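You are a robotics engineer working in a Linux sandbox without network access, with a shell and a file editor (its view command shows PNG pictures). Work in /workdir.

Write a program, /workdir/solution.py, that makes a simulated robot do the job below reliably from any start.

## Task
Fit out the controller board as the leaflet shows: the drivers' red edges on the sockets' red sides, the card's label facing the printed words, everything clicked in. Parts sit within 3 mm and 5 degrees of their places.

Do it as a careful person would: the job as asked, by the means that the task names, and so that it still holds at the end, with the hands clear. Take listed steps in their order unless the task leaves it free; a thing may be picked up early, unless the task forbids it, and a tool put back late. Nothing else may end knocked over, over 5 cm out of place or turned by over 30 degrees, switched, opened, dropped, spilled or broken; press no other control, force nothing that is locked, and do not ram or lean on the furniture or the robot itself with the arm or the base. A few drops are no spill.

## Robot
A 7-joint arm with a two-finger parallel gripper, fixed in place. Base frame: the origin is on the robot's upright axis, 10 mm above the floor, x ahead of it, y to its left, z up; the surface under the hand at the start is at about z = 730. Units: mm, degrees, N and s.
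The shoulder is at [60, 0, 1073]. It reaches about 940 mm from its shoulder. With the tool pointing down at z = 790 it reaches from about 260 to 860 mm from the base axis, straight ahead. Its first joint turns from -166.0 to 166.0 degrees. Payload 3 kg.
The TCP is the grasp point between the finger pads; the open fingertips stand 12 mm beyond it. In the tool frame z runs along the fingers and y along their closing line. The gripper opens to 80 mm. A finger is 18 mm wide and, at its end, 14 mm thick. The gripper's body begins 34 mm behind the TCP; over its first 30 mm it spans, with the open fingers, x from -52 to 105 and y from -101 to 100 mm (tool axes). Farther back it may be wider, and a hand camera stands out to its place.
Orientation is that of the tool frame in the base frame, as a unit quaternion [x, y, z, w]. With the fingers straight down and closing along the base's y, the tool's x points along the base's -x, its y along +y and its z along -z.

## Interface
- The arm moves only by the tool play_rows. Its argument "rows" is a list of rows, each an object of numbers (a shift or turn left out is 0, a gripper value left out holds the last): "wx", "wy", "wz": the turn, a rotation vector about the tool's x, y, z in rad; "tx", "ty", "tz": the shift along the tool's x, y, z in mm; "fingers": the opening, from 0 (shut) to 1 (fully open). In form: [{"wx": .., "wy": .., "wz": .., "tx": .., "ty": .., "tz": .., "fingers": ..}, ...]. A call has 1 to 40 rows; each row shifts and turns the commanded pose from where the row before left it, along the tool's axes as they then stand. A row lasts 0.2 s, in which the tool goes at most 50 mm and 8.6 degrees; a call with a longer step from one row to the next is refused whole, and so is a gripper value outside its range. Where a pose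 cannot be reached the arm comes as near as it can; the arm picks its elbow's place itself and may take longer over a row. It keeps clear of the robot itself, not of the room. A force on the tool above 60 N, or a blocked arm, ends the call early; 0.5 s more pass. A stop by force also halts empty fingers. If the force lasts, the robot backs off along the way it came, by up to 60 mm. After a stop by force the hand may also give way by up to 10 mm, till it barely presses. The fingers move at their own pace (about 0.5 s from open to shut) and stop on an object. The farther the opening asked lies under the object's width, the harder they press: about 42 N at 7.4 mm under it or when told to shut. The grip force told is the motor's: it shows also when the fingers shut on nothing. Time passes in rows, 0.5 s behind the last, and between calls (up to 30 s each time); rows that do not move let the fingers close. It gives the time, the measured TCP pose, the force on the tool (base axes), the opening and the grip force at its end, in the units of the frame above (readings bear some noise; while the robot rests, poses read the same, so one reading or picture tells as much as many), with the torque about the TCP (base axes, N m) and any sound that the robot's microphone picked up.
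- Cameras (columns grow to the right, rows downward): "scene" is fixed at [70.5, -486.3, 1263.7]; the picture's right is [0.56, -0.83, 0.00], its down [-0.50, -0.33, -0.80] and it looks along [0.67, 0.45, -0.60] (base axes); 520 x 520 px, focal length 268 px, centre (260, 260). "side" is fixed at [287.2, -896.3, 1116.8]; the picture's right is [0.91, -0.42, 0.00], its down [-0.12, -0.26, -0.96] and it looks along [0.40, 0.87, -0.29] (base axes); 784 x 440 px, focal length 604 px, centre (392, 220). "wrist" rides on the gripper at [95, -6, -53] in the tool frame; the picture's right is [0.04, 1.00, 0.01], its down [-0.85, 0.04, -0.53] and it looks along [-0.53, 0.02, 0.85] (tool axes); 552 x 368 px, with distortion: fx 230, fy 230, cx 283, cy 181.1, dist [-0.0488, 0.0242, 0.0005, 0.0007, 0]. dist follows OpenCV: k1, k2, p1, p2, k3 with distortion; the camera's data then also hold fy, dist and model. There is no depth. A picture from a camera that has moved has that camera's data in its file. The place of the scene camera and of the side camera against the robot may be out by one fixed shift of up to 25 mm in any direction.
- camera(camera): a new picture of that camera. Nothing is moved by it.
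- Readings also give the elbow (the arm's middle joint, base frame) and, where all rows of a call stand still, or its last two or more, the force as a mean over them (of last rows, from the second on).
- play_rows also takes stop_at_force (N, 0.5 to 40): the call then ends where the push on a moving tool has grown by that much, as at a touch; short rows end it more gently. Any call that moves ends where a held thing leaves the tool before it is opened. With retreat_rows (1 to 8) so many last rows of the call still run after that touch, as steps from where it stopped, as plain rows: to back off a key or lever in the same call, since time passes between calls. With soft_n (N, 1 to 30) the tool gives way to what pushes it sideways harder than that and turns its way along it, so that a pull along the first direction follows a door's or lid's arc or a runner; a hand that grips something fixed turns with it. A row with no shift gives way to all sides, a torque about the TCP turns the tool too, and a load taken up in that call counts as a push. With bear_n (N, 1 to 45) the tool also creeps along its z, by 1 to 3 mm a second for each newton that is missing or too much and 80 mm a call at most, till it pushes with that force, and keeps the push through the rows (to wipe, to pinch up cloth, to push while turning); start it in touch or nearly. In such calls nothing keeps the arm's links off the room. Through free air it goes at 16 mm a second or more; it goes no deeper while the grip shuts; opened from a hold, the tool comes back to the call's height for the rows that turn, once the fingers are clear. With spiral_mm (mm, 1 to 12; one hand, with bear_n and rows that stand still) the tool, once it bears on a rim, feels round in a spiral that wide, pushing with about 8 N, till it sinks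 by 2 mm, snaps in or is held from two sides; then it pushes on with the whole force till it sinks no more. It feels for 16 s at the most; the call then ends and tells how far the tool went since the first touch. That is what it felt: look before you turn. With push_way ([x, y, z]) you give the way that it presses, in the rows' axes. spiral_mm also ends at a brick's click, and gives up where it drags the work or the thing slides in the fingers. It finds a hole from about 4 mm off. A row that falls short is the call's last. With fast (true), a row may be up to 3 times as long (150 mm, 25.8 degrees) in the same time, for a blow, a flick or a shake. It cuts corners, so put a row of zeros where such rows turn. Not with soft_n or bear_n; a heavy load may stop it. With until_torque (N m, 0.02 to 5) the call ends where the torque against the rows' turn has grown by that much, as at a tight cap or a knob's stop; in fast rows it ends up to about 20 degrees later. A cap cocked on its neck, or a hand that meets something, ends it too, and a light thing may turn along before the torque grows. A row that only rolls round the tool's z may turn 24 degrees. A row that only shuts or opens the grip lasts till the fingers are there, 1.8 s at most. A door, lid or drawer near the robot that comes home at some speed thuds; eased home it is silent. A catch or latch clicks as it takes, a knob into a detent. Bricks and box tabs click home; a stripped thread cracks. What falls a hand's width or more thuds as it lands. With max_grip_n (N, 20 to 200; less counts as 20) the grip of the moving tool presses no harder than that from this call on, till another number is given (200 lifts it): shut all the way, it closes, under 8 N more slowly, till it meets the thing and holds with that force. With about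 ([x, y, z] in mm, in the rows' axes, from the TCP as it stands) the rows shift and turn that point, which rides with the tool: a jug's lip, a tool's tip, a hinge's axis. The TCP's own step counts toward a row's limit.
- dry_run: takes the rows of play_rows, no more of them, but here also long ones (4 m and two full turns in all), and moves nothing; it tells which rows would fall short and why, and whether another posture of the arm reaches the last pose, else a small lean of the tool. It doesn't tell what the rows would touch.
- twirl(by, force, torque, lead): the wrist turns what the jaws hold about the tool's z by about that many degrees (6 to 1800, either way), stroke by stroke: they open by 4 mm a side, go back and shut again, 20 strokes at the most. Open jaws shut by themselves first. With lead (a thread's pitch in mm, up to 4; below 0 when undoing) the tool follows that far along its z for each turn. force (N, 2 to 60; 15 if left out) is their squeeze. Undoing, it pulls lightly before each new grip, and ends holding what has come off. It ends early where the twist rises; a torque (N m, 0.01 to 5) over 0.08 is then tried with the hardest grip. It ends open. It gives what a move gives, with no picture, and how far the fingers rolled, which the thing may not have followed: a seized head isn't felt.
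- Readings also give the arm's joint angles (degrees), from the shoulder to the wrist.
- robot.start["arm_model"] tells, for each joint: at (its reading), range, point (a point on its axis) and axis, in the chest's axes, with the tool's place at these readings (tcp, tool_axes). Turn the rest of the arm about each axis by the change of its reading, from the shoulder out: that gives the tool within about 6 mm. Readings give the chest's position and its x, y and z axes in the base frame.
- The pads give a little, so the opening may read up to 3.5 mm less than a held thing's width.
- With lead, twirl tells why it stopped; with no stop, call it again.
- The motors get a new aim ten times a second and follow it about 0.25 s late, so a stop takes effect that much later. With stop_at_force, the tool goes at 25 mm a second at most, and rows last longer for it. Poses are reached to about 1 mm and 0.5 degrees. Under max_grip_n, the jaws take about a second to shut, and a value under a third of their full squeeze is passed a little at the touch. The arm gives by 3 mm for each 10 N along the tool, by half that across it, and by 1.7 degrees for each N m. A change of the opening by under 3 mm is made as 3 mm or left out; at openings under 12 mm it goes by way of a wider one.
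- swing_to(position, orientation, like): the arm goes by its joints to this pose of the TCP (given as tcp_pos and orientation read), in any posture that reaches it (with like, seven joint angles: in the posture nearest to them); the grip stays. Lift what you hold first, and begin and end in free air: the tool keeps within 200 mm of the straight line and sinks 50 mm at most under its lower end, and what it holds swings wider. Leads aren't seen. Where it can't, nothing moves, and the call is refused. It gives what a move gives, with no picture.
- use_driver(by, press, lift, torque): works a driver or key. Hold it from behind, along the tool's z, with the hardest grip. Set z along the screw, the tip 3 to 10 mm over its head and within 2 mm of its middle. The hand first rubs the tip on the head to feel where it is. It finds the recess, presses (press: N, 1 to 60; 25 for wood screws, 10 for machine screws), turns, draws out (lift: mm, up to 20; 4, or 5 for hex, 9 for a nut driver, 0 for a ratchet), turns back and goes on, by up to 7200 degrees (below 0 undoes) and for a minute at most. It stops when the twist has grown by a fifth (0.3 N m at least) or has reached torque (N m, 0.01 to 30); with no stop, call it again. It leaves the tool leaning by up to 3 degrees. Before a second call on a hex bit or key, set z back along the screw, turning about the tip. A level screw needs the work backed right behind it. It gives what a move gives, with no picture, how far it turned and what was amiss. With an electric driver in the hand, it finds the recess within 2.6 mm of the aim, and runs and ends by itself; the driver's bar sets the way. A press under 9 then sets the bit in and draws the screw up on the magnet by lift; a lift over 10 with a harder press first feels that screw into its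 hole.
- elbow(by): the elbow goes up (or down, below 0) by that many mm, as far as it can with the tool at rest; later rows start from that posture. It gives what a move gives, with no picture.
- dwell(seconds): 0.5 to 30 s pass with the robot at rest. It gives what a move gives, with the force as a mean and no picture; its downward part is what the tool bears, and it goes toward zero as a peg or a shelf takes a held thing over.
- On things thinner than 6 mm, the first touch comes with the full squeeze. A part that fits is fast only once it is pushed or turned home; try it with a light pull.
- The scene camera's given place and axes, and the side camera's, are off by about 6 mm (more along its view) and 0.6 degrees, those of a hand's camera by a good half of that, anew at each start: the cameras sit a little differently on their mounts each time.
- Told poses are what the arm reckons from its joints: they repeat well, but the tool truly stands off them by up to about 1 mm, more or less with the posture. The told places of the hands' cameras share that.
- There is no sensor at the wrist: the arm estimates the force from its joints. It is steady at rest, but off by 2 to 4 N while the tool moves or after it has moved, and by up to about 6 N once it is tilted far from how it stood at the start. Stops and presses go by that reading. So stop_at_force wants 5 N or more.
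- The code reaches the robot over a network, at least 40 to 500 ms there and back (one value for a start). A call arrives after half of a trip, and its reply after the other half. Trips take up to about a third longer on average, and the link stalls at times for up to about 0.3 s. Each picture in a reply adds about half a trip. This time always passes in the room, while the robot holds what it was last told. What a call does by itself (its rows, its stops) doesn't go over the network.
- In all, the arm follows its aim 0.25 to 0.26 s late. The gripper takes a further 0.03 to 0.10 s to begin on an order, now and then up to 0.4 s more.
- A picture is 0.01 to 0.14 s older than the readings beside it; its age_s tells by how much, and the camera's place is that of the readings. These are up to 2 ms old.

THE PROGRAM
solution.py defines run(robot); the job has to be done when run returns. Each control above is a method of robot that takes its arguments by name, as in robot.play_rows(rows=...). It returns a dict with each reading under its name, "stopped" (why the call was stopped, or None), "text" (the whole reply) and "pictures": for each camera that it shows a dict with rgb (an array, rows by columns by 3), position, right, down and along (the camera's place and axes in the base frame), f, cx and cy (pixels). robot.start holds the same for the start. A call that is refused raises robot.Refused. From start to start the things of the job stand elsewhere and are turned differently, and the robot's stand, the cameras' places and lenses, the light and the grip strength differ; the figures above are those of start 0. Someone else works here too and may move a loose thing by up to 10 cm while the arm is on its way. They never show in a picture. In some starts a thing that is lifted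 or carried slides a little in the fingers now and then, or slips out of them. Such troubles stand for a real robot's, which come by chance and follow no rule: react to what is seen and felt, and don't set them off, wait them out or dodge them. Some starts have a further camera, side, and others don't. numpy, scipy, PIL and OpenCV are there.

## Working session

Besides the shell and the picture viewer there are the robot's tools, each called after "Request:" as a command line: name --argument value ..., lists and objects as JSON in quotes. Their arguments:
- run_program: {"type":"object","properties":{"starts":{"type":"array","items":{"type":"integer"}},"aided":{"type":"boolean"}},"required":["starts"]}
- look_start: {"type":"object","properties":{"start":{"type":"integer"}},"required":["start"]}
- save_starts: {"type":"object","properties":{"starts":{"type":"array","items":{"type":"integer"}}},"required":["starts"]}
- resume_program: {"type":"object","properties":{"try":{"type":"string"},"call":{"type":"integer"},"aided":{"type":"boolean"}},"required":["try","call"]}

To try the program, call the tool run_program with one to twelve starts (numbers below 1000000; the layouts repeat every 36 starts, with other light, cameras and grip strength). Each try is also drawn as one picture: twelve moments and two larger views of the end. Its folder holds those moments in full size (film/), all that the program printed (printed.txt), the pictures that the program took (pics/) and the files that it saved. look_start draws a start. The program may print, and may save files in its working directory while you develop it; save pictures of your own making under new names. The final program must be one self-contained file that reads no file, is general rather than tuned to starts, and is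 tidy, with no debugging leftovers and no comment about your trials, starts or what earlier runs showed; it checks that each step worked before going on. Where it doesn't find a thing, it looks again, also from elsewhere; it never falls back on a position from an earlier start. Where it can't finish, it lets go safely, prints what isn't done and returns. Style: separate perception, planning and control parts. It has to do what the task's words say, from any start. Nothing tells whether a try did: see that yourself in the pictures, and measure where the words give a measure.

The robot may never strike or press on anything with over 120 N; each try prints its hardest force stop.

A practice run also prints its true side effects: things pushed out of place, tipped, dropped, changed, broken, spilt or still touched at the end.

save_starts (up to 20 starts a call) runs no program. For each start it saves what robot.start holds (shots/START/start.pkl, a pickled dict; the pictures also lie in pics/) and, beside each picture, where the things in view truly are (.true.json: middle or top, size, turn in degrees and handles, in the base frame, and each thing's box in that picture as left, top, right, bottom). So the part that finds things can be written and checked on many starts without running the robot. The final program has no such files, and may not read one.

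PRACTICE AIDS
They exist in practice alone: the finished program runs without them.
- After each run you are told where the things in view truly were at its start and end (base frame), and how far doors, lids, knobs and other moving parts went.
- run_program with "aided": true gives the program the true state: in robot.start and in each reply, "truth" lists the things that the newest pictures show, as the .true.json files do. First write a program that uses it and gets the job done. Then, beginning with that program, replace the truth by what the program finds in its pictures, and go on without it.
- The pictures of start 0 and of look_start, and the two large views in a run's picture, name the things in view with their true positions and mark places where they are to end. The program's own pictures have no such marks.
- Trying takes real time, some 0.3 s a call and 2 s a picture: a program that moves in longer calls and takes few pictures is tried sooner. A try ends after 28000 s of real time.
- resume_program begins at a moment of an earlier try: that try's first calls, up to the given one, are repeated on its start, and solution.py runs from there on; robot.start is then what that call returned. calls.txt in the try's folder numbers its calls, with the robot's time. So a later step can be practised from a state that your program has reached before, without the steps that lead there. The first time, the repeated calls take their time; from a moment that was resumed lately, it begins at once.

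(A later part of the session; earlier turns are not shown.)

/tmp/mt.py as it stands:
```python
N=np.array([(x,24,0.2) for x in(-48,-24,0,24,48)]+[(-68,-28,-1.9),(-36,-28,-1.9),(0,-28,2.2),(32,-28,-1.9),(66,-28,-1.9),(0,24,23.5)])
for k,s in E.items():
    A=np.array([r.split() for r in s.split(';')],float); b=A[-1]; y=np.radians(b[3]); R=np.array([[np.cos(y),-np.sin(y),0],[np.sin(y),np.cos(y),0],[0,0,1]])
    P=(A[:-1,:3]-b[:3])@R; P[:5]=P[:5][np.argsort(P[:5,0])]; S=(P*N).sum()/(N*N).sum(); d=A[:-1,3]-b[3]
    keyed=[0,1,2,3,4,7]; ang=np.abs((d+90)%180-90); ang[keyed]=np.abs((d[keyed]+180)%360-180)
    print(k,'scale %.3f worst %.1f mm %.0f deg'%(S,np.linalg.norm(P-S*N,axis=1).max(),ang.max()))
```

Request:
run_program --starts '[8514,8555,8596,8637,8678,8719,8760,8801,8842,8883,8924,8965]'

```text
start 8514: the program ran to its end; ended at 1701 s after 1031 calls; force stops 0; side effects: none; picture: runs/061_start8514/film.png
truly, at the start (base frame, mm): stepper driver middle [413.0, 498.0, 752.0], turned 111.0 degrees; stepper driver middle [433.0, 370.0, 752.0], turned -58.0 degrees; stepper driver middle [506.0, 371.0, 752.0], turned 141.0 degrees; stepper driver middle [627.0, 440.0, 752.0], turned -180.0 degrees; stepper driver middle [661.0, 415.0, 752.0], turned -54.0 degrees; red fuse middle [713.0, 116.0, 747.0], turned -84.0 degrees; yellow fuse middle [712.0, 86.0, 747.0], turned 54.0 degrees; memory card middle [763.0, 110.0, 761.0], turned 148.0 degrees; two-way terminal plug middle [720.0, 329.0, 752.0], turned 91.0 degrees; four-way terminal plug middle [829.0, 217.0, 752.0], turned 163.0 degrees; fan bracket middle [526.0, 511.0, 759.0], turned -6.0 degrees
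truly, at the end (base frame, mm): stepper driver middle [666.0, 286.0, 768.0], turned -45.0 degrees; stepper driver middle [616.0, 336.0, 768.0], turned -45.0 degrees; stepper driver middle [600.0, 353.0, 768.0], turned -45.0 degrees; stepper driver middle [649.0, 303.0, 768.0], turned -45.0 degrees; stepper driver middle [633.0, 319.0, 768.0], turned -45.0 degrees; red fuse middle [550.0, 331.0, 766.0], turned 135.0 degrees; yellow fuse middle [572.0, 308.0, 766.0], turned 135.0 degrees; memory card middle [597.0, 283.0, 770.0], turned -45.0 degrees; two-way terminal plug middle [619.0, 261.0, 766.0], turned -45.0 degrees; four-way terminal plug middle [643.0, 238.0, 766.0], turned -45.0 degrees; fan bracket middle [633.0, 319.0, 791.0], turned -45.0 degrees; controller board middle [616.0, 303.0, 768.0], turned -45.0 degrees; controller kit board middle [633.0, 319.0, 746.0], turned -45.0 degrees; controller leaflet middle [899.0, 385.0, 869.0], turned -45.0 degrees
driver 3: the part slipped out; trying again.
driver 4: the part slipped out; trying again.
All parts are clicked in.

start 8555: the program ran to its end; ended at 1812 s after 1063 calls; force stops 0; side effects: none; picture: runs/061_start8555/film.png
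truly, at the start (base frame, mm): stepper driver middle [604.0, 39.0, 750.0], turned 119.0 degrees; stepper driver middle [575.0, -53.0, 754.0], turned -102.0 degrees; stepper driver middle [681.0, 81.0, 741.0], turned -133.0 degrees; stepper driver middle [608.0, -102.0, 750.0], turned 83.0 degrees; stepper driver middle [696.0, -318.0, 750.0], turned 40.0 degrees; red fuse middle [511.0, -160.0, 737.0], turned 14.0 degrees; yellow fuse middle [496.0, -365.0, 737.0], turned -175.0 degrees; memory card middle [522.0, -466.0, 758.0], turned 90.0 degrees; two-way terminal plug middle [652.0, -407.0, 749.0], turned 175.0 degrees; four-way terminal plug middle [628.0, -441.0, 749.0], turned -101.0 degrees; fan bracket middle [691.0, -41.0, 759.0], turned -93.0 degrees; yellow towel middle [705.0, 263.0, 759.0], its own corners [[741.0, 362.0, 743.0], [636.0, 287.0, 735.0], [673.0, 144.0, 737.0], [757.0, 308.0, 750.0]], 20% lying open; controller board middle [602.0, -226.0, 765.0], turned -93.0 degrees; controller kit board middle [625.0, -227.0, 744.0], turned -93.0 degrees
truly, at the end (base frame, mm): stepper driver middle [625.0, -250.0, 766.0], turned -93.0 degrees; stepper driver middle [626.0, -227.0, 766.0], turned -93.0 degrees; stepper driver middle [624.0, -273.0, 766.0], turned -92.0 degrees; stepper driver middle [627.0, -204.0, 766.0], turned -92.0 degrees; stepper driver middle [628.0, -182.0, 766.0], turned -92.0 degrees; red fuse middle [580.0, -161.0, 764.0], turned -93.0 degrees; yellow fuse middle [578.0, -191.0, 764.0], turned 87.0 degrees; memory card middle [577.0, -225.0, 767.0], turned -93.0 degrees; two-way terminal plug middle [575.0, -255.0, 764.0], turned 88.0 degrees; four-way terminal plug middle [574.0, -287.0, 764.0], turned 88.0 degrees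; fan bracket middle [626.0, -227.0, 788.0], turned 87.0 degrees; controller board middle [603.0, -226.0, 765.0], turned -93.0 degrees; controller kit board middle [626.0, -228.0, 744.0], turned -93.0 degrees; controller leaflet middle [916.0, -349.0, 867.0], turned -96.0 degrees
driver 1: the part slipped out; trying again.
driver 2: the part slipped out; trying again.
driver 5: the part slipped out; trying again.
the four-way plug: the part slipped out; trying again.
the fan: the part slipped out; trying again.
All parts are clicked in.

start 8596: the program ran to its end; ended at 1634 s after 906 calls; force stops 0; side effects: none; picture: runs/061_start8596/film.png
truly, at the start (base frame, mm): stepper driver middle [392.0, 476.0, 751.0], turned 156.0 degrees; stepper driver middle [436.0, 528.0, 751.0], turned -37.0 degrees; stepper driver middle [393.0, 376.0, 745.0], turned -158.0 degrees; stepper driver middle [595.0, 512.0, 747.0], turned -160.0 degrees; stepper driver middle [564.0, 573.0, 747.0], turned 113.0 degrees; red fuse middle [819.0, 129.0, 747.0], turned -128.0 degrees; yellow fuse middle [786.0, 105.0, 747.0], turned -73.0 degrees; memory card middle [745.0, 76.0, 760.0], turned 133.0 degrees; two-way terminal plug middle [718.0, 299.0, 751.0], turned -17.0 degrees; four-way terminal plug middle [648.0, 167.0, 751.0], turned -102.0 degrees; fan bracket middle [519.0, 503.0, 761.0], turned 111.0 degrees; controller board middle [606.0, 300.0, 767.0], turned -47.0 degrees; controller kit board middle [623.0, 316.0, 745.0], turned -47.0 degrees; yellow towel middle [324.0, 713.0, 761.0], its own corners [[278.0, 807.0, 744.0], [260.0, 679.0, 737.0], [388.0, 607.0, 739.0], [328.0, 782.0, 751.0]], 20% lying open
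truly, at the end (base frame, mm): stepper driver middle [608.0, 333.0, 767.0], turned -47.0 degrees; stepper driver middle [640.0, 300.0, 767.0], turned -47.0 degrees; stepper driver middle [593.0, 350.0, 767.0], turned -47.0 degrees; stepper driver middle [624.0, 316.0, 767.0], turned -47.0 degrees; stepper driver middle [656.0, 283.0, 767.0], turned -46.0 degrees; red fuse middle [543.0, 330.0, 765.0], turned 133.0 degrees; yellow fuse middle [564.0, 307.0, 765.0], turned 133.0 degrees; memory card middle [588.0, 282.0, 769.0], turned -47.0 degrees; two-way terminal plug middle [609.0, 259.0, 765.0], turned 134.0 degrees; four-way terminal plug middle [631.0, 235.0, 765.0], turned 133.0 degrees; fan bracket middle [624.0, 316.0, 790.0], turned 133.0 degrees; controller board middle [607.0, 301.0, 767.0], turned -47.0 degrees; controller kit board middle [624.0, 316.0, 745.0], turned -47.0 degrees; controller leaflet middle [858.0, 485.0, 869.0], turned -52.0 degrees
All parts are clicked in.

start 8637: the program ran to its end; ended at 1386 s after 936 calls; force stops 0; side effects: none; picture: runs/061_start8637/film.png
truly, at the start (base frame, mm): stepper driver middle [481.0, -184.0, 754.0], turned 59.0 degrees; stepper driver middle [564.0, 25.0, 755.0], turned 121.0 degrees; stepper driver middle [474.0, -92.0, 753.0], turned -163.0 degrees; stepper driver middle [738.0, -87.0, 750.0], turned -23.0 degrees; stepper driver middle [709.0, -248.0, 754.0], turned 5.0 degrees; red fuse middle [494.0, -503.0, 753.0], turned -88.0 degrees; yellow fuse middle [634.0, -513.0, 754.0], turned -86.0 degrees; memory card middle [524.0, -524.0, 767.0], turned 87.0 degrees; two-way terminal plug middle [700.0, -483.0, 758.0], turned -158.0 degrees; four-way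 terminal plug middle [522.0, -393.0, 758.0], turned 55.0 degrees; fan bracket middle [659.0, -59.0, 768.0], turned -85.0 degrees; yellow towel middle [625.0, 232.0, 769.0], its own corners [[650.0, 333.0, 752.0], [554.0, 247.0, 745.0], [606.0, 109.0, 746.0], [672.0, 282.0, 759.0]], 20% lying open
truly, at the end (base frame, mm): stepper driver middle [597.0, -223.0, 774.0], turned -86.0 degrees; stepper driver middle [602.0, -290.0, 774.0], turned -86.0 degrees; stepper driver middle [599.0, -245.0, 774.0], turned -86.0 degrees; stepper driver middle [603.0, -313.0, 774.0], turned -87.0 degrees; stepper driver middle [600.0, -268.0, 774.0], turned -86.0 degrees; red fuse middle [547.0, -207.0, 772.0], turned 94.0 degrees; yellow fuse middle [549.0, -237.0, 772.0], turned 94.0 degrees; memory card middle [551.0, -271.0, 776.0], turned -86.0 degrees; two-way terminal plug middle [553.0, -301.0, 772.0], turned 94.0 degrees; four-way terminal plug middle [556.0, -332.0, 772.0], turned 94.0 degrees; fan bracket middle [600.0, -268.0, 796.0], turned -86.0 degrees; controller board middle [578.0, -269.0, 774.0], turned -86.0 degrees; controller kit board middle [601.0, -267.0, 753.0], turned -86.0 degrees; controller leaflet middle [883.0, -390.0, 876.0], turned -81.0 degrees
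All parts are clicked in.

start 8678: the program ran to its end; ended at 1365 s after 916 calls; force stops 0; side effects: none; picture: runs/061_start8678/film.png
truly, at the start (base frame, mm): stepper driver middle [362.0, 542.0, 760.0], turned -29.0 degrees; stepper driver middle [338.0, 482.0, 760.0], turned -162.0 degrees; stepper driver middle [389.0, 464.0, 760.0], turned 61.0 degrees; stepper driver middle [577.0, 558.0, 756.0], turned 42.0 degrees; stepper driver middle [606.0, 508.0, 760.0], turned -156.0 degrees; red fuse middle [842.0, 219.0, 747.0], turned -57.0 degrees; yellow fuse middle [778.0, 216.0, 755.0], turned 48.0 degrees; memory card middle [734.0, 200.0, 768.0], turned 157.0 degrees; two-way terminal plug middle [747.0, 351.0, 759.0], turned -128.0 degrees; four-way terminal plug middle [835.0, 289.0, 759.0], turned 144.0 degrees; fan bracket middle [485.0, 558.0, 769.0], turned -40.0 degrees; controller board middle [579.0, 374.0, 775.0], turned -40.0 degrees
truly, at the end (base frame, mm): stepper driver middle [614.0, 379.0, 776.0], turned -40.0 degrees; stepper driver middle [579.0, 409.0, 776.0], turned -40.0 degrees; stepper driver middle [561.0, 423.0, 776.0], turned -40.0 degrees; stepper driver middle [631.0, 365.0, 776.0], turned -40.0 degrees; stepper driver middle [596.0, 394.0, 776.0], turned -40.0 degrees; red fuse middle [515.0, 398.0, 774.0], turned 140.0 degrees; yellow fuse middle [538.0, 378.0, 774.0], turned 140.0 degrees; memory card middle [564.0, 356.0, 777.0], turned -40.0 degrees; two-way terminal plug middle [588.0, 337.0, 774.0], turned 140.0 degrees; four-way terminal plug middle [612.0, 316.0, 774.0], turned -40.0 degrees; fan bracket middle [596.0, 394.0, 798.0], turned -40.0 degrees; controller board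 middle [581.0, 376.0, 775.0], turned -40.0 degrees; controller kit board middle [596.0, 394.0, 754.0], turned -40.0 degrees; controller leaflet middle [840.0, 550.0, 877.0], turned -35.0 degrees
All parts are clicked in.

start 8719: the program ran to its end; ended at 1877 s after 1000 calls; force stops 0; side effects: none; picture: runs/061_start8719/film.png
truly, at the start (base frame, mm): stepper driver middle [371.0, 588.0, 741.0], turned -24.0 degrees; stepper driver middle [535.0, 651.0, 741.0], turned 112.0 degrees; stepper driver middle [391.0, 497.0, 750.0], turned 33.0 degrees; stepper driver middle [465.0, 532.0, 750.0], turned -86.0 degrees; stepper driver middle [507.0, 490.0, 750.0], turned 174.0 degrees; red fuse middle [684.0, 184.0, 745.0], turned 127.0 degrees; yellow fuse middle [782.0, 193.0, 745.0], turned 126.0 degrees; memory card middle [719.0, 182.0, 758.0], turned 132.0 degrees; two-way terminal plug middle [691.0, 417.0, 749.0], turned 106.0 degrees; four-way terminal plug middle [735.0, 219.0, 749.0], turned 121.0 degrees; fan bracket middle [506.0, 569.0, 759.0], turned 136.0 degrees
truly, at the end (base frame, mm): stepper driver middle [625.0, 383.0, 766.0], turned -45.0 degrees; stepper driver middle [642.0, 367.0, 766.0], turned -45.0 degrees; stepper driver middle [593.0, 415.0, 766.0], turned -45.0 degrees; stepper driver middle [609.0, 399.0, 766.0], turned -45.0 degrees; stepper driver middle [576.0, 431.0, 766.0], turned -45.0 degrees; red fuse middle [528.0, 409.0, 764.0], turned 135.0 degrees; yellow fuse middle [549.0, 388.0, 764.0], turned -45.0 degrees; memory card middle [574.0, 364.0, 767.0], turned -44.0 degrees; two-way terminal plug middle [596.0, 342.0, 764.0], turned 135.0 degrees; four-way terminal plug middle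 [619.0, 319.0, 764.0], turned 135.0 degrees; fan bracket middle [609.0, 399.0, 788.0], turned -45.0 degrees; controller board middle [593.0, 383.0, 765.0], turned -45.0 degrees; controller kit board middle [609.0, 399.0, 743.0], turned -45.0 degrees; controller leaflet middle [885.0, 507.0, 867.0], turned -48.0 degrees
driver 4: the fingers did not close on the part as planned; trying again.
All parts are clicked in.

start 8760: the program ran to its end; ended at 1492 s after 960 calls; force stops 0; side effects: none; picture: runs/061_start8760/film.png
truly, at the start (base frame, mm): stepper driver middle [468.0, 436.0, 761.0], turned 146.0 degrees; stepper driver middle [409.0, 412.0, 761.0], turned 120.0 degrees; stepper driver middle [400.0, 480.0, 761.0], turned -152.0 degrees; stepper driver middle [648.0, 413.0, 761.0], turned 173.0 degrees; stepper driver middle [750.0, 299.0, 761.0], turned 39.0 degrees; red fuse middle [538.0, 274.0, 756.0], turned 24.0 degrees; yellow fuse middle [700.0, 186.0, 756.0], turned 121.0 degrees; memory card middle [776.0, 98.0, 770.0], turned 142.0 degrees; two-way terminal plug middle [789.0, 307.0, 760.0], turned -94.0 degrees; four-way terminal plug middle [818.0, 74.0, 760.0], turned -112.0 degrees; fan bracket middle [548.0, 499.0, 771.0], turned -46.0 degrees; yellow towel middle [339.0, 707.0, 770.0], its own corners [[292.0, 801.0, 753.0], [275.0, 673.0, 746.0], [405.0, 602.0, 748.0], [342.0, 776.0, 760.0]], 20% lying open
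truly, at the end (base frame, mm): stepper driver middle [645.0, 317.0, 777.0], turned -46.0 degrees; stepper driver middle [629.0, 334.0, 777.0], turned -46.0 degrees; stepper driver middle [678.0, 283.0, 777.0], turned -46.0 degrees; stepper driver middle [662.0, 300.0, 777.0], turned -46.0 degrees; stepper driver middle [612.0, 351.0, 777.0], turned -46.0 degrees; red fuse middle [561.0, 329.0, 775.0], turned 134.0 degrees; yellow fuse middle [583.0, 307.0, 775.0], turned -46.0 degrees; memory card middle [608.0, 281.0, 779.0], turned -45.0 degrees; two-way terminal plug middle [630.0, 258.0, 775.0], turned -46.0 degrees; four-way terminal plug middle [654.0, 234.0, 775.0], turned 134.0 degrees; fan bracket middle [645.0, 317.0, 800.0], turned -46.0 degrees; controller board middle [628.0, 300.0, 777.0], turned -46.0 degrees; controller kit board middle [646.0, 317.0, 754.0], turned -46.0 degrees; controller leaflet middle [958.0, 322.0, 877.0], turned -45.0 degrees
driver 3: the fingers did not close on the part as planned; trying again.
All parts are clicked in.

start 8801: the program ran to its end; ended at 1663 s after 976 calls; force stops 1, the hardest at 60 N; side effects: none; picture: runs/061_start8801/film.png
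truly, at the start (base frame, mm): stepper driver middle [580.0, 169.0, 748.0], turned 68.0 degrees; stepper driver middle [488.0, 99.0, 748.0], turned -104.0 degrees; stepper driver middle [488.0, 17.0, 748.0], turned -95.0 degrees; stepper driver middle [714.0, -187.0, 756.0], turned 63.0 degrees; stepper driver middle [719.0, -300.0, 756.0], turned 124.0 degrees; red fuse middle [568.0, -384.0, 752.0], turned -30.0 degrees; yellow fuse middle [645.0, -428.0, 752.0], turned 56.0 degrees; memory card middle [593.0, -379.0, 765.0], turned 81.0 degrees; two-way terminal plug middle [769.0, -246.0, 750.0], turned -88.0 degrees; four-way terminal plug middle [554.0, -294.0, 756.0], turned -21.0 degrees; fan bracket middle [688.0, 53.0, 766.0], turned -86.0 degrees; controller board middle [622.0, -146.0, 772.0], turned -86.0 degrees; controller kit board middle [645.0, -144.0, 750.0], turned -86.0 degrees
truly, at the end (base frame, mm): stepper driver middle [651.0, -191.0, 772.0], turned -86.0 degrees; stepper driver middle [649.0, -168.0, 772.0], turned -86.0 degrees; stepper driver middle [647.0, -145.0, 772.0], turned -86.0 degrees; stepper driver middle [645.0, -122.0, 772.0], turned -85.0 degrees; stepper driver middle [644.0, -99.0, 772.0], turned -86.0 degrees; red fuse middle [592.0, -83.0, 770.0], turned 94.0 degrees; yellow fuse middle [594.0, -114.0, 770.0], turned 94.0 degrees; memory card middle [597.0, -149.0, 774.0], turned -85.0 degrees; two-way terminal plug middle [599.0, -180.0, 770.0], turned 94.0 degrees; four-way terminal plug middle [602.0, -213.0, 770.0], turned 95.0 degrees; fan bracket middle [647.0, -145.0, 795.0], turned 94.0 degrees; controller board middle [624.0, -147.0, 772.0], turned -86.0 degrees; controller kit board middle [647.0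, -145.0, 750.0], turned -86.0 degrees; controller leaflet middle [921.0, -252.0, 873.0], turned -89.0 degrees
All parts are clicked in.

start 8842: the program ran to its end; ended at 1865 s after 1093 calls; force stops 0; side effects: none; picture: runs/061_start8842/film.png
truly, at the start (base frame, mm): stepper driver middle [633.0, 57.0, 747.0], turned 30.0 degrees; stepper driver middle [516.0, 44.0, 747.0], turned 121.0 degrees; stepper driver middle [590.0, 81.0, 747.0], turned 149.0 degrees; stepper driver middle [739.0, -60.0, 742.0], turned 151.0 degrees; stepper driver middle [686.0, -133.0, 747.0], turned 16.0 degrees; red fuse middle [551.0, -308.0, 742.0], turned 87.0 degrees; yellow fuse middle [687.0, -443.0, 742.0], turned -122.0 degrees; memory card middle [541.0, -445.0, 755.0], turned 81.0 degrees; two-way terminal plug middle [679.0, -263.0, 746.0], turned 111.0 degrees; four-way terminal plug middle [577.0, -360.0, 746.0], turned 33.0 degrees; fan bracket middle [688.0, 33.0, 756.0], turned 72.0 degrees
truly, at the end (base frame, mm): stepper driver middle [621.0, -206.0, 763.0], turned -90.0 degrees; stepper driver middle [621.0, -158.0, 763.0], turned -90.0 degrees; stepper driver middle [621.0, -230.0, 763.0], turned -90.0 degrees; stepper driver middle [621.0, -182.0, 763.0], turned -90.0 degrees; stepper driver middle [621.0, -134.0, 763.0], turned -90.0 degrees; red fuse middle [569.0, -115.0, 761.0], turned 90.0 degrees; yellow fuse middle [569.0, -146.0, 761.0], turned 90.0 degrees; memory card middle [569.0, -182.0, 765.0], turned -90.0 degrees; two-way terminal plug middle [569.0, -214.0, 761.0], turned -90.0 degrees; four-way terminal plug middle [569.0, -248.0, 761.0], turned -90.0 degrees; fan bracket middle [621.0, -182.0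, 786.0], turned -90.0 degrees; controller board middle [597.0, -182.0, 763.0], turned -90.0 degrees; controller kit board middle [620.0, -182.0, 740.0], turned -90.0 degrees; controller leaflet middle [879.0, -349.0, 863.0], turned -92.0 degrees
driver 1: the part slipped out; trying again.
driver 1: the part slipped out; trying again.
driver 2: the part slipped out; trying again.
the card: the part slipped out; trying again.
All parts are clicked in.

start 8883: the program ran to its end; ended at 1358 s after 951 calls; force stops 0; side effects: none; picture: runs/061_start8883/film.png
truly, at the start (base frame, mm): stepper driver middle [594.0, -34.0, 758.0], turned 176.0 degrees; stepper driver middle [558.0, -41.0, 758.0], turned 56.0 degrees; stepper driver middle [449.0, -173.0, 750.0], turned 169.0 degrees; stepper driver middle [588.0, -121.0, 761.0], turned -93.0 degrees; stepper driver middle [596.0, -186.0, 763.0], turned 88.0 degrees; red fuse middle [668.0, -570.0, 754.0], turned 110.0 degrees; yellow fuse middle [520.0, -553.0, 754.0], turned -56.0 degrees; memory card middle [543.0, -564.0, 767.0], turned 76.0 degrees; two-way terminal plug middle [665.0, -444.0, 758.0], turned 115.0 degrees; four-way terminal plug middle [611.0, -612.0, 758.0], turned -56.0 degrees; fan bracket middle [649.0, -111.0, 768.0], turned 96.0 degrees; yellow towel middle [646.0, 171.0, 768.0], its own corners [[673.0, 272.0, 751.0], [575.0, 188.0, 744.0], [624.0, 49.0, 745.0], [694.0, 220.0, 758.0]], 20% lying open
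truly, at the end (base frame, mm): stepper driver middle [612.0, -372.0, 775.0], turned -87.0 degrees; stepper driver middle [611.0, -349.0, 775.0], turned -88.0 degrees; stepper driver middle [608.0, -279.0, 775.0], turned -87.0 degrees; stepper driver middle [610.0, -326.0, 775.0], turned -87.0 degrees; stepper driver middle [609.0, -302.0, 775.0], turned -88.0 degrees; red fuse middle [557.0, -261.0, 773.0], turned 92.0 degrees; yellow fuse middle [558.0, -293.0, 773.0], turned 92.0 degrees; memory card middle [559.0, -328.0, 777.0], turned -88.0 degrees; two-way terminal plug middle [560.0, -359.0, 773.0], turned -88.0 degrees; four-way terminal plug middle [562.0, -392.0, 773.0], turned -87.0 degrees; fan bracket middle [610.0, -326.0, 798.0], turned -88.0 degrees; controller board middle [587.0, -326.0, 774.0], turned -88.0 degrees; controller kit board middle [610.0, -325.0, 752.0], turned -88.0 degrees; controller leaflet middle [848.0, -513.0, 875.0], turned -91.0 degrees
All parts are clicked in.

start 8924: the program ran to its end; ended at 1464 s after 931 calls; force stops 0; side effects: none; picture: runs/061_start8924/film.png
truly, at the start (base frame, mm): stepper driver middle [396.0, 559.0, 751.0], turned -117.0 degrees; stepper driver middle [432.0, 329.0, 743.0], turned 179.0 degrees; stepper driver middle [348.0, 581.0, 743.0], turned 142.0 degrees; stepper driver middle [582.0, 544.0, 743.0], turned -58.0 degrees; stepper driver middle [660.0, 386.0, 751.0], turned 175.0 degrees; red fuse middle [604.0, 241.0, 747.0], turned -119.0 degrees; yellow fuse middle [731.0, 185.0, 747.0], turned 71.0 degrees; memory card middle [698.0, 143.0, 760.0], turned 149.0 degrees; two-way terminal plug middle [691.0, 332.0, 751.0], turned 11.0 degrees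; four-way terminal plug middle [609.0, 169.0, 742.0], turned 175.0 degrees; fan bracket middle [482.0, 557.0, 761.0], turned -46.0 degrees
truly, at the end (base frame, mm): stepper driver middle [588.0, 368.0, 767.0], turned -46.0 degrees; stepper driver middle [542.0, 416.0, 767.0], turned -46.0 degrees; stepper driver middle [604.0, 351.0, 767.0], turned -46.0 degrees; stepper driver middle [573.0, 384.0, 767.0], turned -46.0 degrees; stepper driver middle [557.0, 400.0, 767.0], turned -46.0 degrees; red fuse middle [494.0, 396.0, 765.0], turned 134.0 degrees; yellow fuse middle [515.0, 375.0, 765.0], turned 134.0 degrees; memory card middle [538.0, 350.0, 769.0], turned -46.0 degrees; two-way terminal plug middle [559.0, 329.0, 765.0], turned 134.0 degrees; four-way terminal plug middle [580.0, 306.0, 765.0], turned -46.0 degrees; fan bracket middle [573.0, 384.0, 789.0], turned 134.0 degrees; controller board middle [557.0, 368.0, 767.0], turned -46.0 degrees; controller kit board middle [572.0, 384.0, 745.0], turned -46.0 degrees; controller leaflet middle [827.0, 494.0, 869.0], turned -47.0 degrees
All parts are clicked in.

start 8965: the program ran to its end; ended at 1830 s after 1136 calls; force stops 0; side effects: none; picture: runs/061_start8965/film.png
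truly, at the start (base frame, mm): stepper driver middle [636.0, 41.0, 744.0], turned -100.0 degrees; stepper driver middle [612.0, -62.0, 752.0], turned -19.0 degrees; stepper driver middle [683.0, 50.0, 746.0], turned 83.0 degrees; stepper driver middle [805.0, -156.0, 744.0], turned 124.0 degrees; stepper driver middle [727.0, -399.0, 752.0], turned -43.0 degrees; red fuse middle [643.0, -438.0, 748.0], turned 36.0 degrees; yellow fuse middle [610.0, -495.0, 748.0], turned 171.0 degrees; memory card middle [591.0, -524.0, 761.0], turned 71.0 degrees; two-way terminal plug middle [758.0, -458.0, 752.0], turned -101.0 degrees; four-way terminal plug middle [659.0, -524.0, 752.0], turned -30.0 degrees; fan bracket middle [732.0, -67.0, 761.0], turned 58.0 degrees; controller board middle [659.0, -270.0, 768.0], turned -91.0 degrees; controller kit board middle [682.0, -270.0, 746.0], turned -91.0 degrees
truly, at the end (base frame, mm): stepper driver middle [686.0, -272.0, 768.0], turned -91.0 degrees; stepper driver middle [686.0, -226.0, 768.0], turned -90.0 degrees; stepper driver middle [685.0, -318.0, 768.0], turned -91.0 degrees; stepper driver middle [685.0, -295.0, 768.0], turned -91.0 degrees; stepper driver middle [686.0, -249.0, 768.0], turned -91.0 degrees; red fuse middle [636.0, -206.0, 766.0], turned 89.0 degrees; yellow fuse middle [636.0, -237.0, 766.0], turned 89.0 degrees; memory card middle [636.0, -271.0, 771.0], turned -91.0 degrees; two-way terminal plug middle [635.0, -302.0, 766.0], turned 90.0 degrees; four-way terminal plug middle [635.0, -335.0, 766.0], turned -91.0 degrees; fan bracket middle [686.0, -272.0, 791.0], turned 89.0 degrees; controller board middle [663.0, -272.0, 768.0], turned -91.0 degrees; controller kit board middle [686.0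, -272.0, 746.0], turned -91.0 degrees; controller leaflet middle [917.0, -446.0, 869.0], turned -91.0 degrees
driver 3: the part slipped out; trying again.
driver 3: the part slipped out; trying again.
driver 4: the part slipped out; trying again.
driver 4: the part slipped out; trying again.
All parts are clicked in.
```

```bash
cd /workdir && cat > /tmp/m61.py <<'E'
import numpy as np
E={
8514:"666 286 768 -45;616 336 768 -45;600 353 768 -45;649 303 768 -45;633 319 768 -45;550 331 766 135;572 308 766 135;597 283 770 -45;619 261 766 -45;643 238 766 -45;633 319 791 -45;616 303 768 -45",
8555:"625 -250 766 -93;626 -227 766 -93;624 -273 766 -92;627 -204 766 -92;628 -182 766 -92;580 -161 764 -93;578 -191 764 87;577 -225 767 -93;575 -255 764 88;574 -287 764 88;626 -227 788 87;603 -226 765 -93",
8596:"608 333 767 -47;640 300 767 -47;593 350 767 -47;624 316 767 -47;656 283 767 -46;543 330 765 133;564 307 765 133;588 282 769 -47;609 259 765 134;631 235 765 133;624 316 790 133;607 301 767 -47",
8637:"597 -223 774 -86;602 -290 774 -86;599 -245 774 -86;603 -313 774 -87;600 -268 774 -86;547 -207 772 94;549 -237 772 94;551 -271 776 -86;553 -301 772 94;556 -332 772 94;600 -268 796 -86;578 -269 774 -86",
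8678:"614 379 776 -40;579 409 776 -40;561 423 776 -40;631 365 776 -40;596 394 776 -40;515 398 774 140;538 378 774 140;564 356 777 -40;588 337 774 140;612 316 774 -40;596 394 798 -40;581 376 775 -40",
8719:"625 383 766 -45;642 367 766 -45;593 415 766 -45;609 399 766 -45;576 431 766 -45;528 409 764 135;549 388 764 -45;574 364 767 -44;596 342 764 135;619 319 764 135;609 399 788 -45;593 383 765 -45",
8760:"645 317 777 -46;629 334 777 -46;678 283 777 -46;662 300 777 -46;612 351 777 -46;561 329 775 134;583 307 775 -46;608 281 779 -45;630 258 775 -46;654 234 775 134;645 317 800 -46;628 300 777 -46",
8801:"651 -191 772 -86;649 -168 772 -86;647 -145 772 -86;645 -122 772 -85;644 -99 772 -86;592 -83 770 94;594 -114 770 94;597 -149 774 -85;599 -180 770 94;602 -213 770 95;647 -145 795 94;624 -147 772 -86",
8842:"621 -206 763 -90;621 -158 763 -90;621 -230 763 -90;621 -182 763 -90;621 -134 763 -90;569 -115 761 90;569 -146 761 90;569 -182 765 -90;569 -214 761 -90;569 -248 761 -90;621 -182 786 -90;597 -182 763 -90",
8883:"612 -372 775 -87;611 -349 775 -88;608 -279 775 -87;610 -326 775 -87;609 -302 775 -88;557 -261 773 92;558 -293 773 92;559 -328 777 -88;560 -359 773 -88;562 -392 773 -87;610 -326 798 -88;587 -326 774 -88",
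8924:"588 368 767 -46;542 416 767 -46;604 351 767 -46;573 384 767 -46;557 400 767 -46;494 396 765 134;515 375 765 134;538 350 769 -46;559 329 765 134;580 306 765 -46;573 384 789 134;557 368 767 -46",
8965:"686 -272 768 -91;686 -226 768 -90;685 -318 768 -91;685 -295 768 -91;686 -249 768 -91;636 -206 766 89;636 -237 766 89;636 -271 771 -91;635 -302 766 90;635 -335 766 -91;686 -272 791 89;663 -272 768 -91",
}
exec(open('/tmp/mt.py').read())
E
python3 /tmp/m61.py; cmp solution.py dev/final_v6.py.txt && echo v6
```

```text
8514 scale 0.979 worst 0.7 mm 0 deg
8555 scale 0.946 worst 1.2 mm 1 deg
8596 scale 0.964 worst 1.3 mm 1 deg
8637 scale 0.939 worst 0.9 mm 1 deg
8678 scale 0.950 worst 1.5 mm 0 deg
8719 scale 0.957 worst 1.3 mm 1 deg
8760 scale 0.992 worst 0.8 mm 1 deg
8801 scale 0.970 worst 1.0 mm 1 deg
8842 scale 0.997 worst 0.8 mm 0 deg
8883 scale 0.976 worst 1.5 mm 1 deg
8924 scale 0.931 worst 1.0 mm 0 deg
8965 scale 0.962 worst 1.2 mm 1 deg
v6
```

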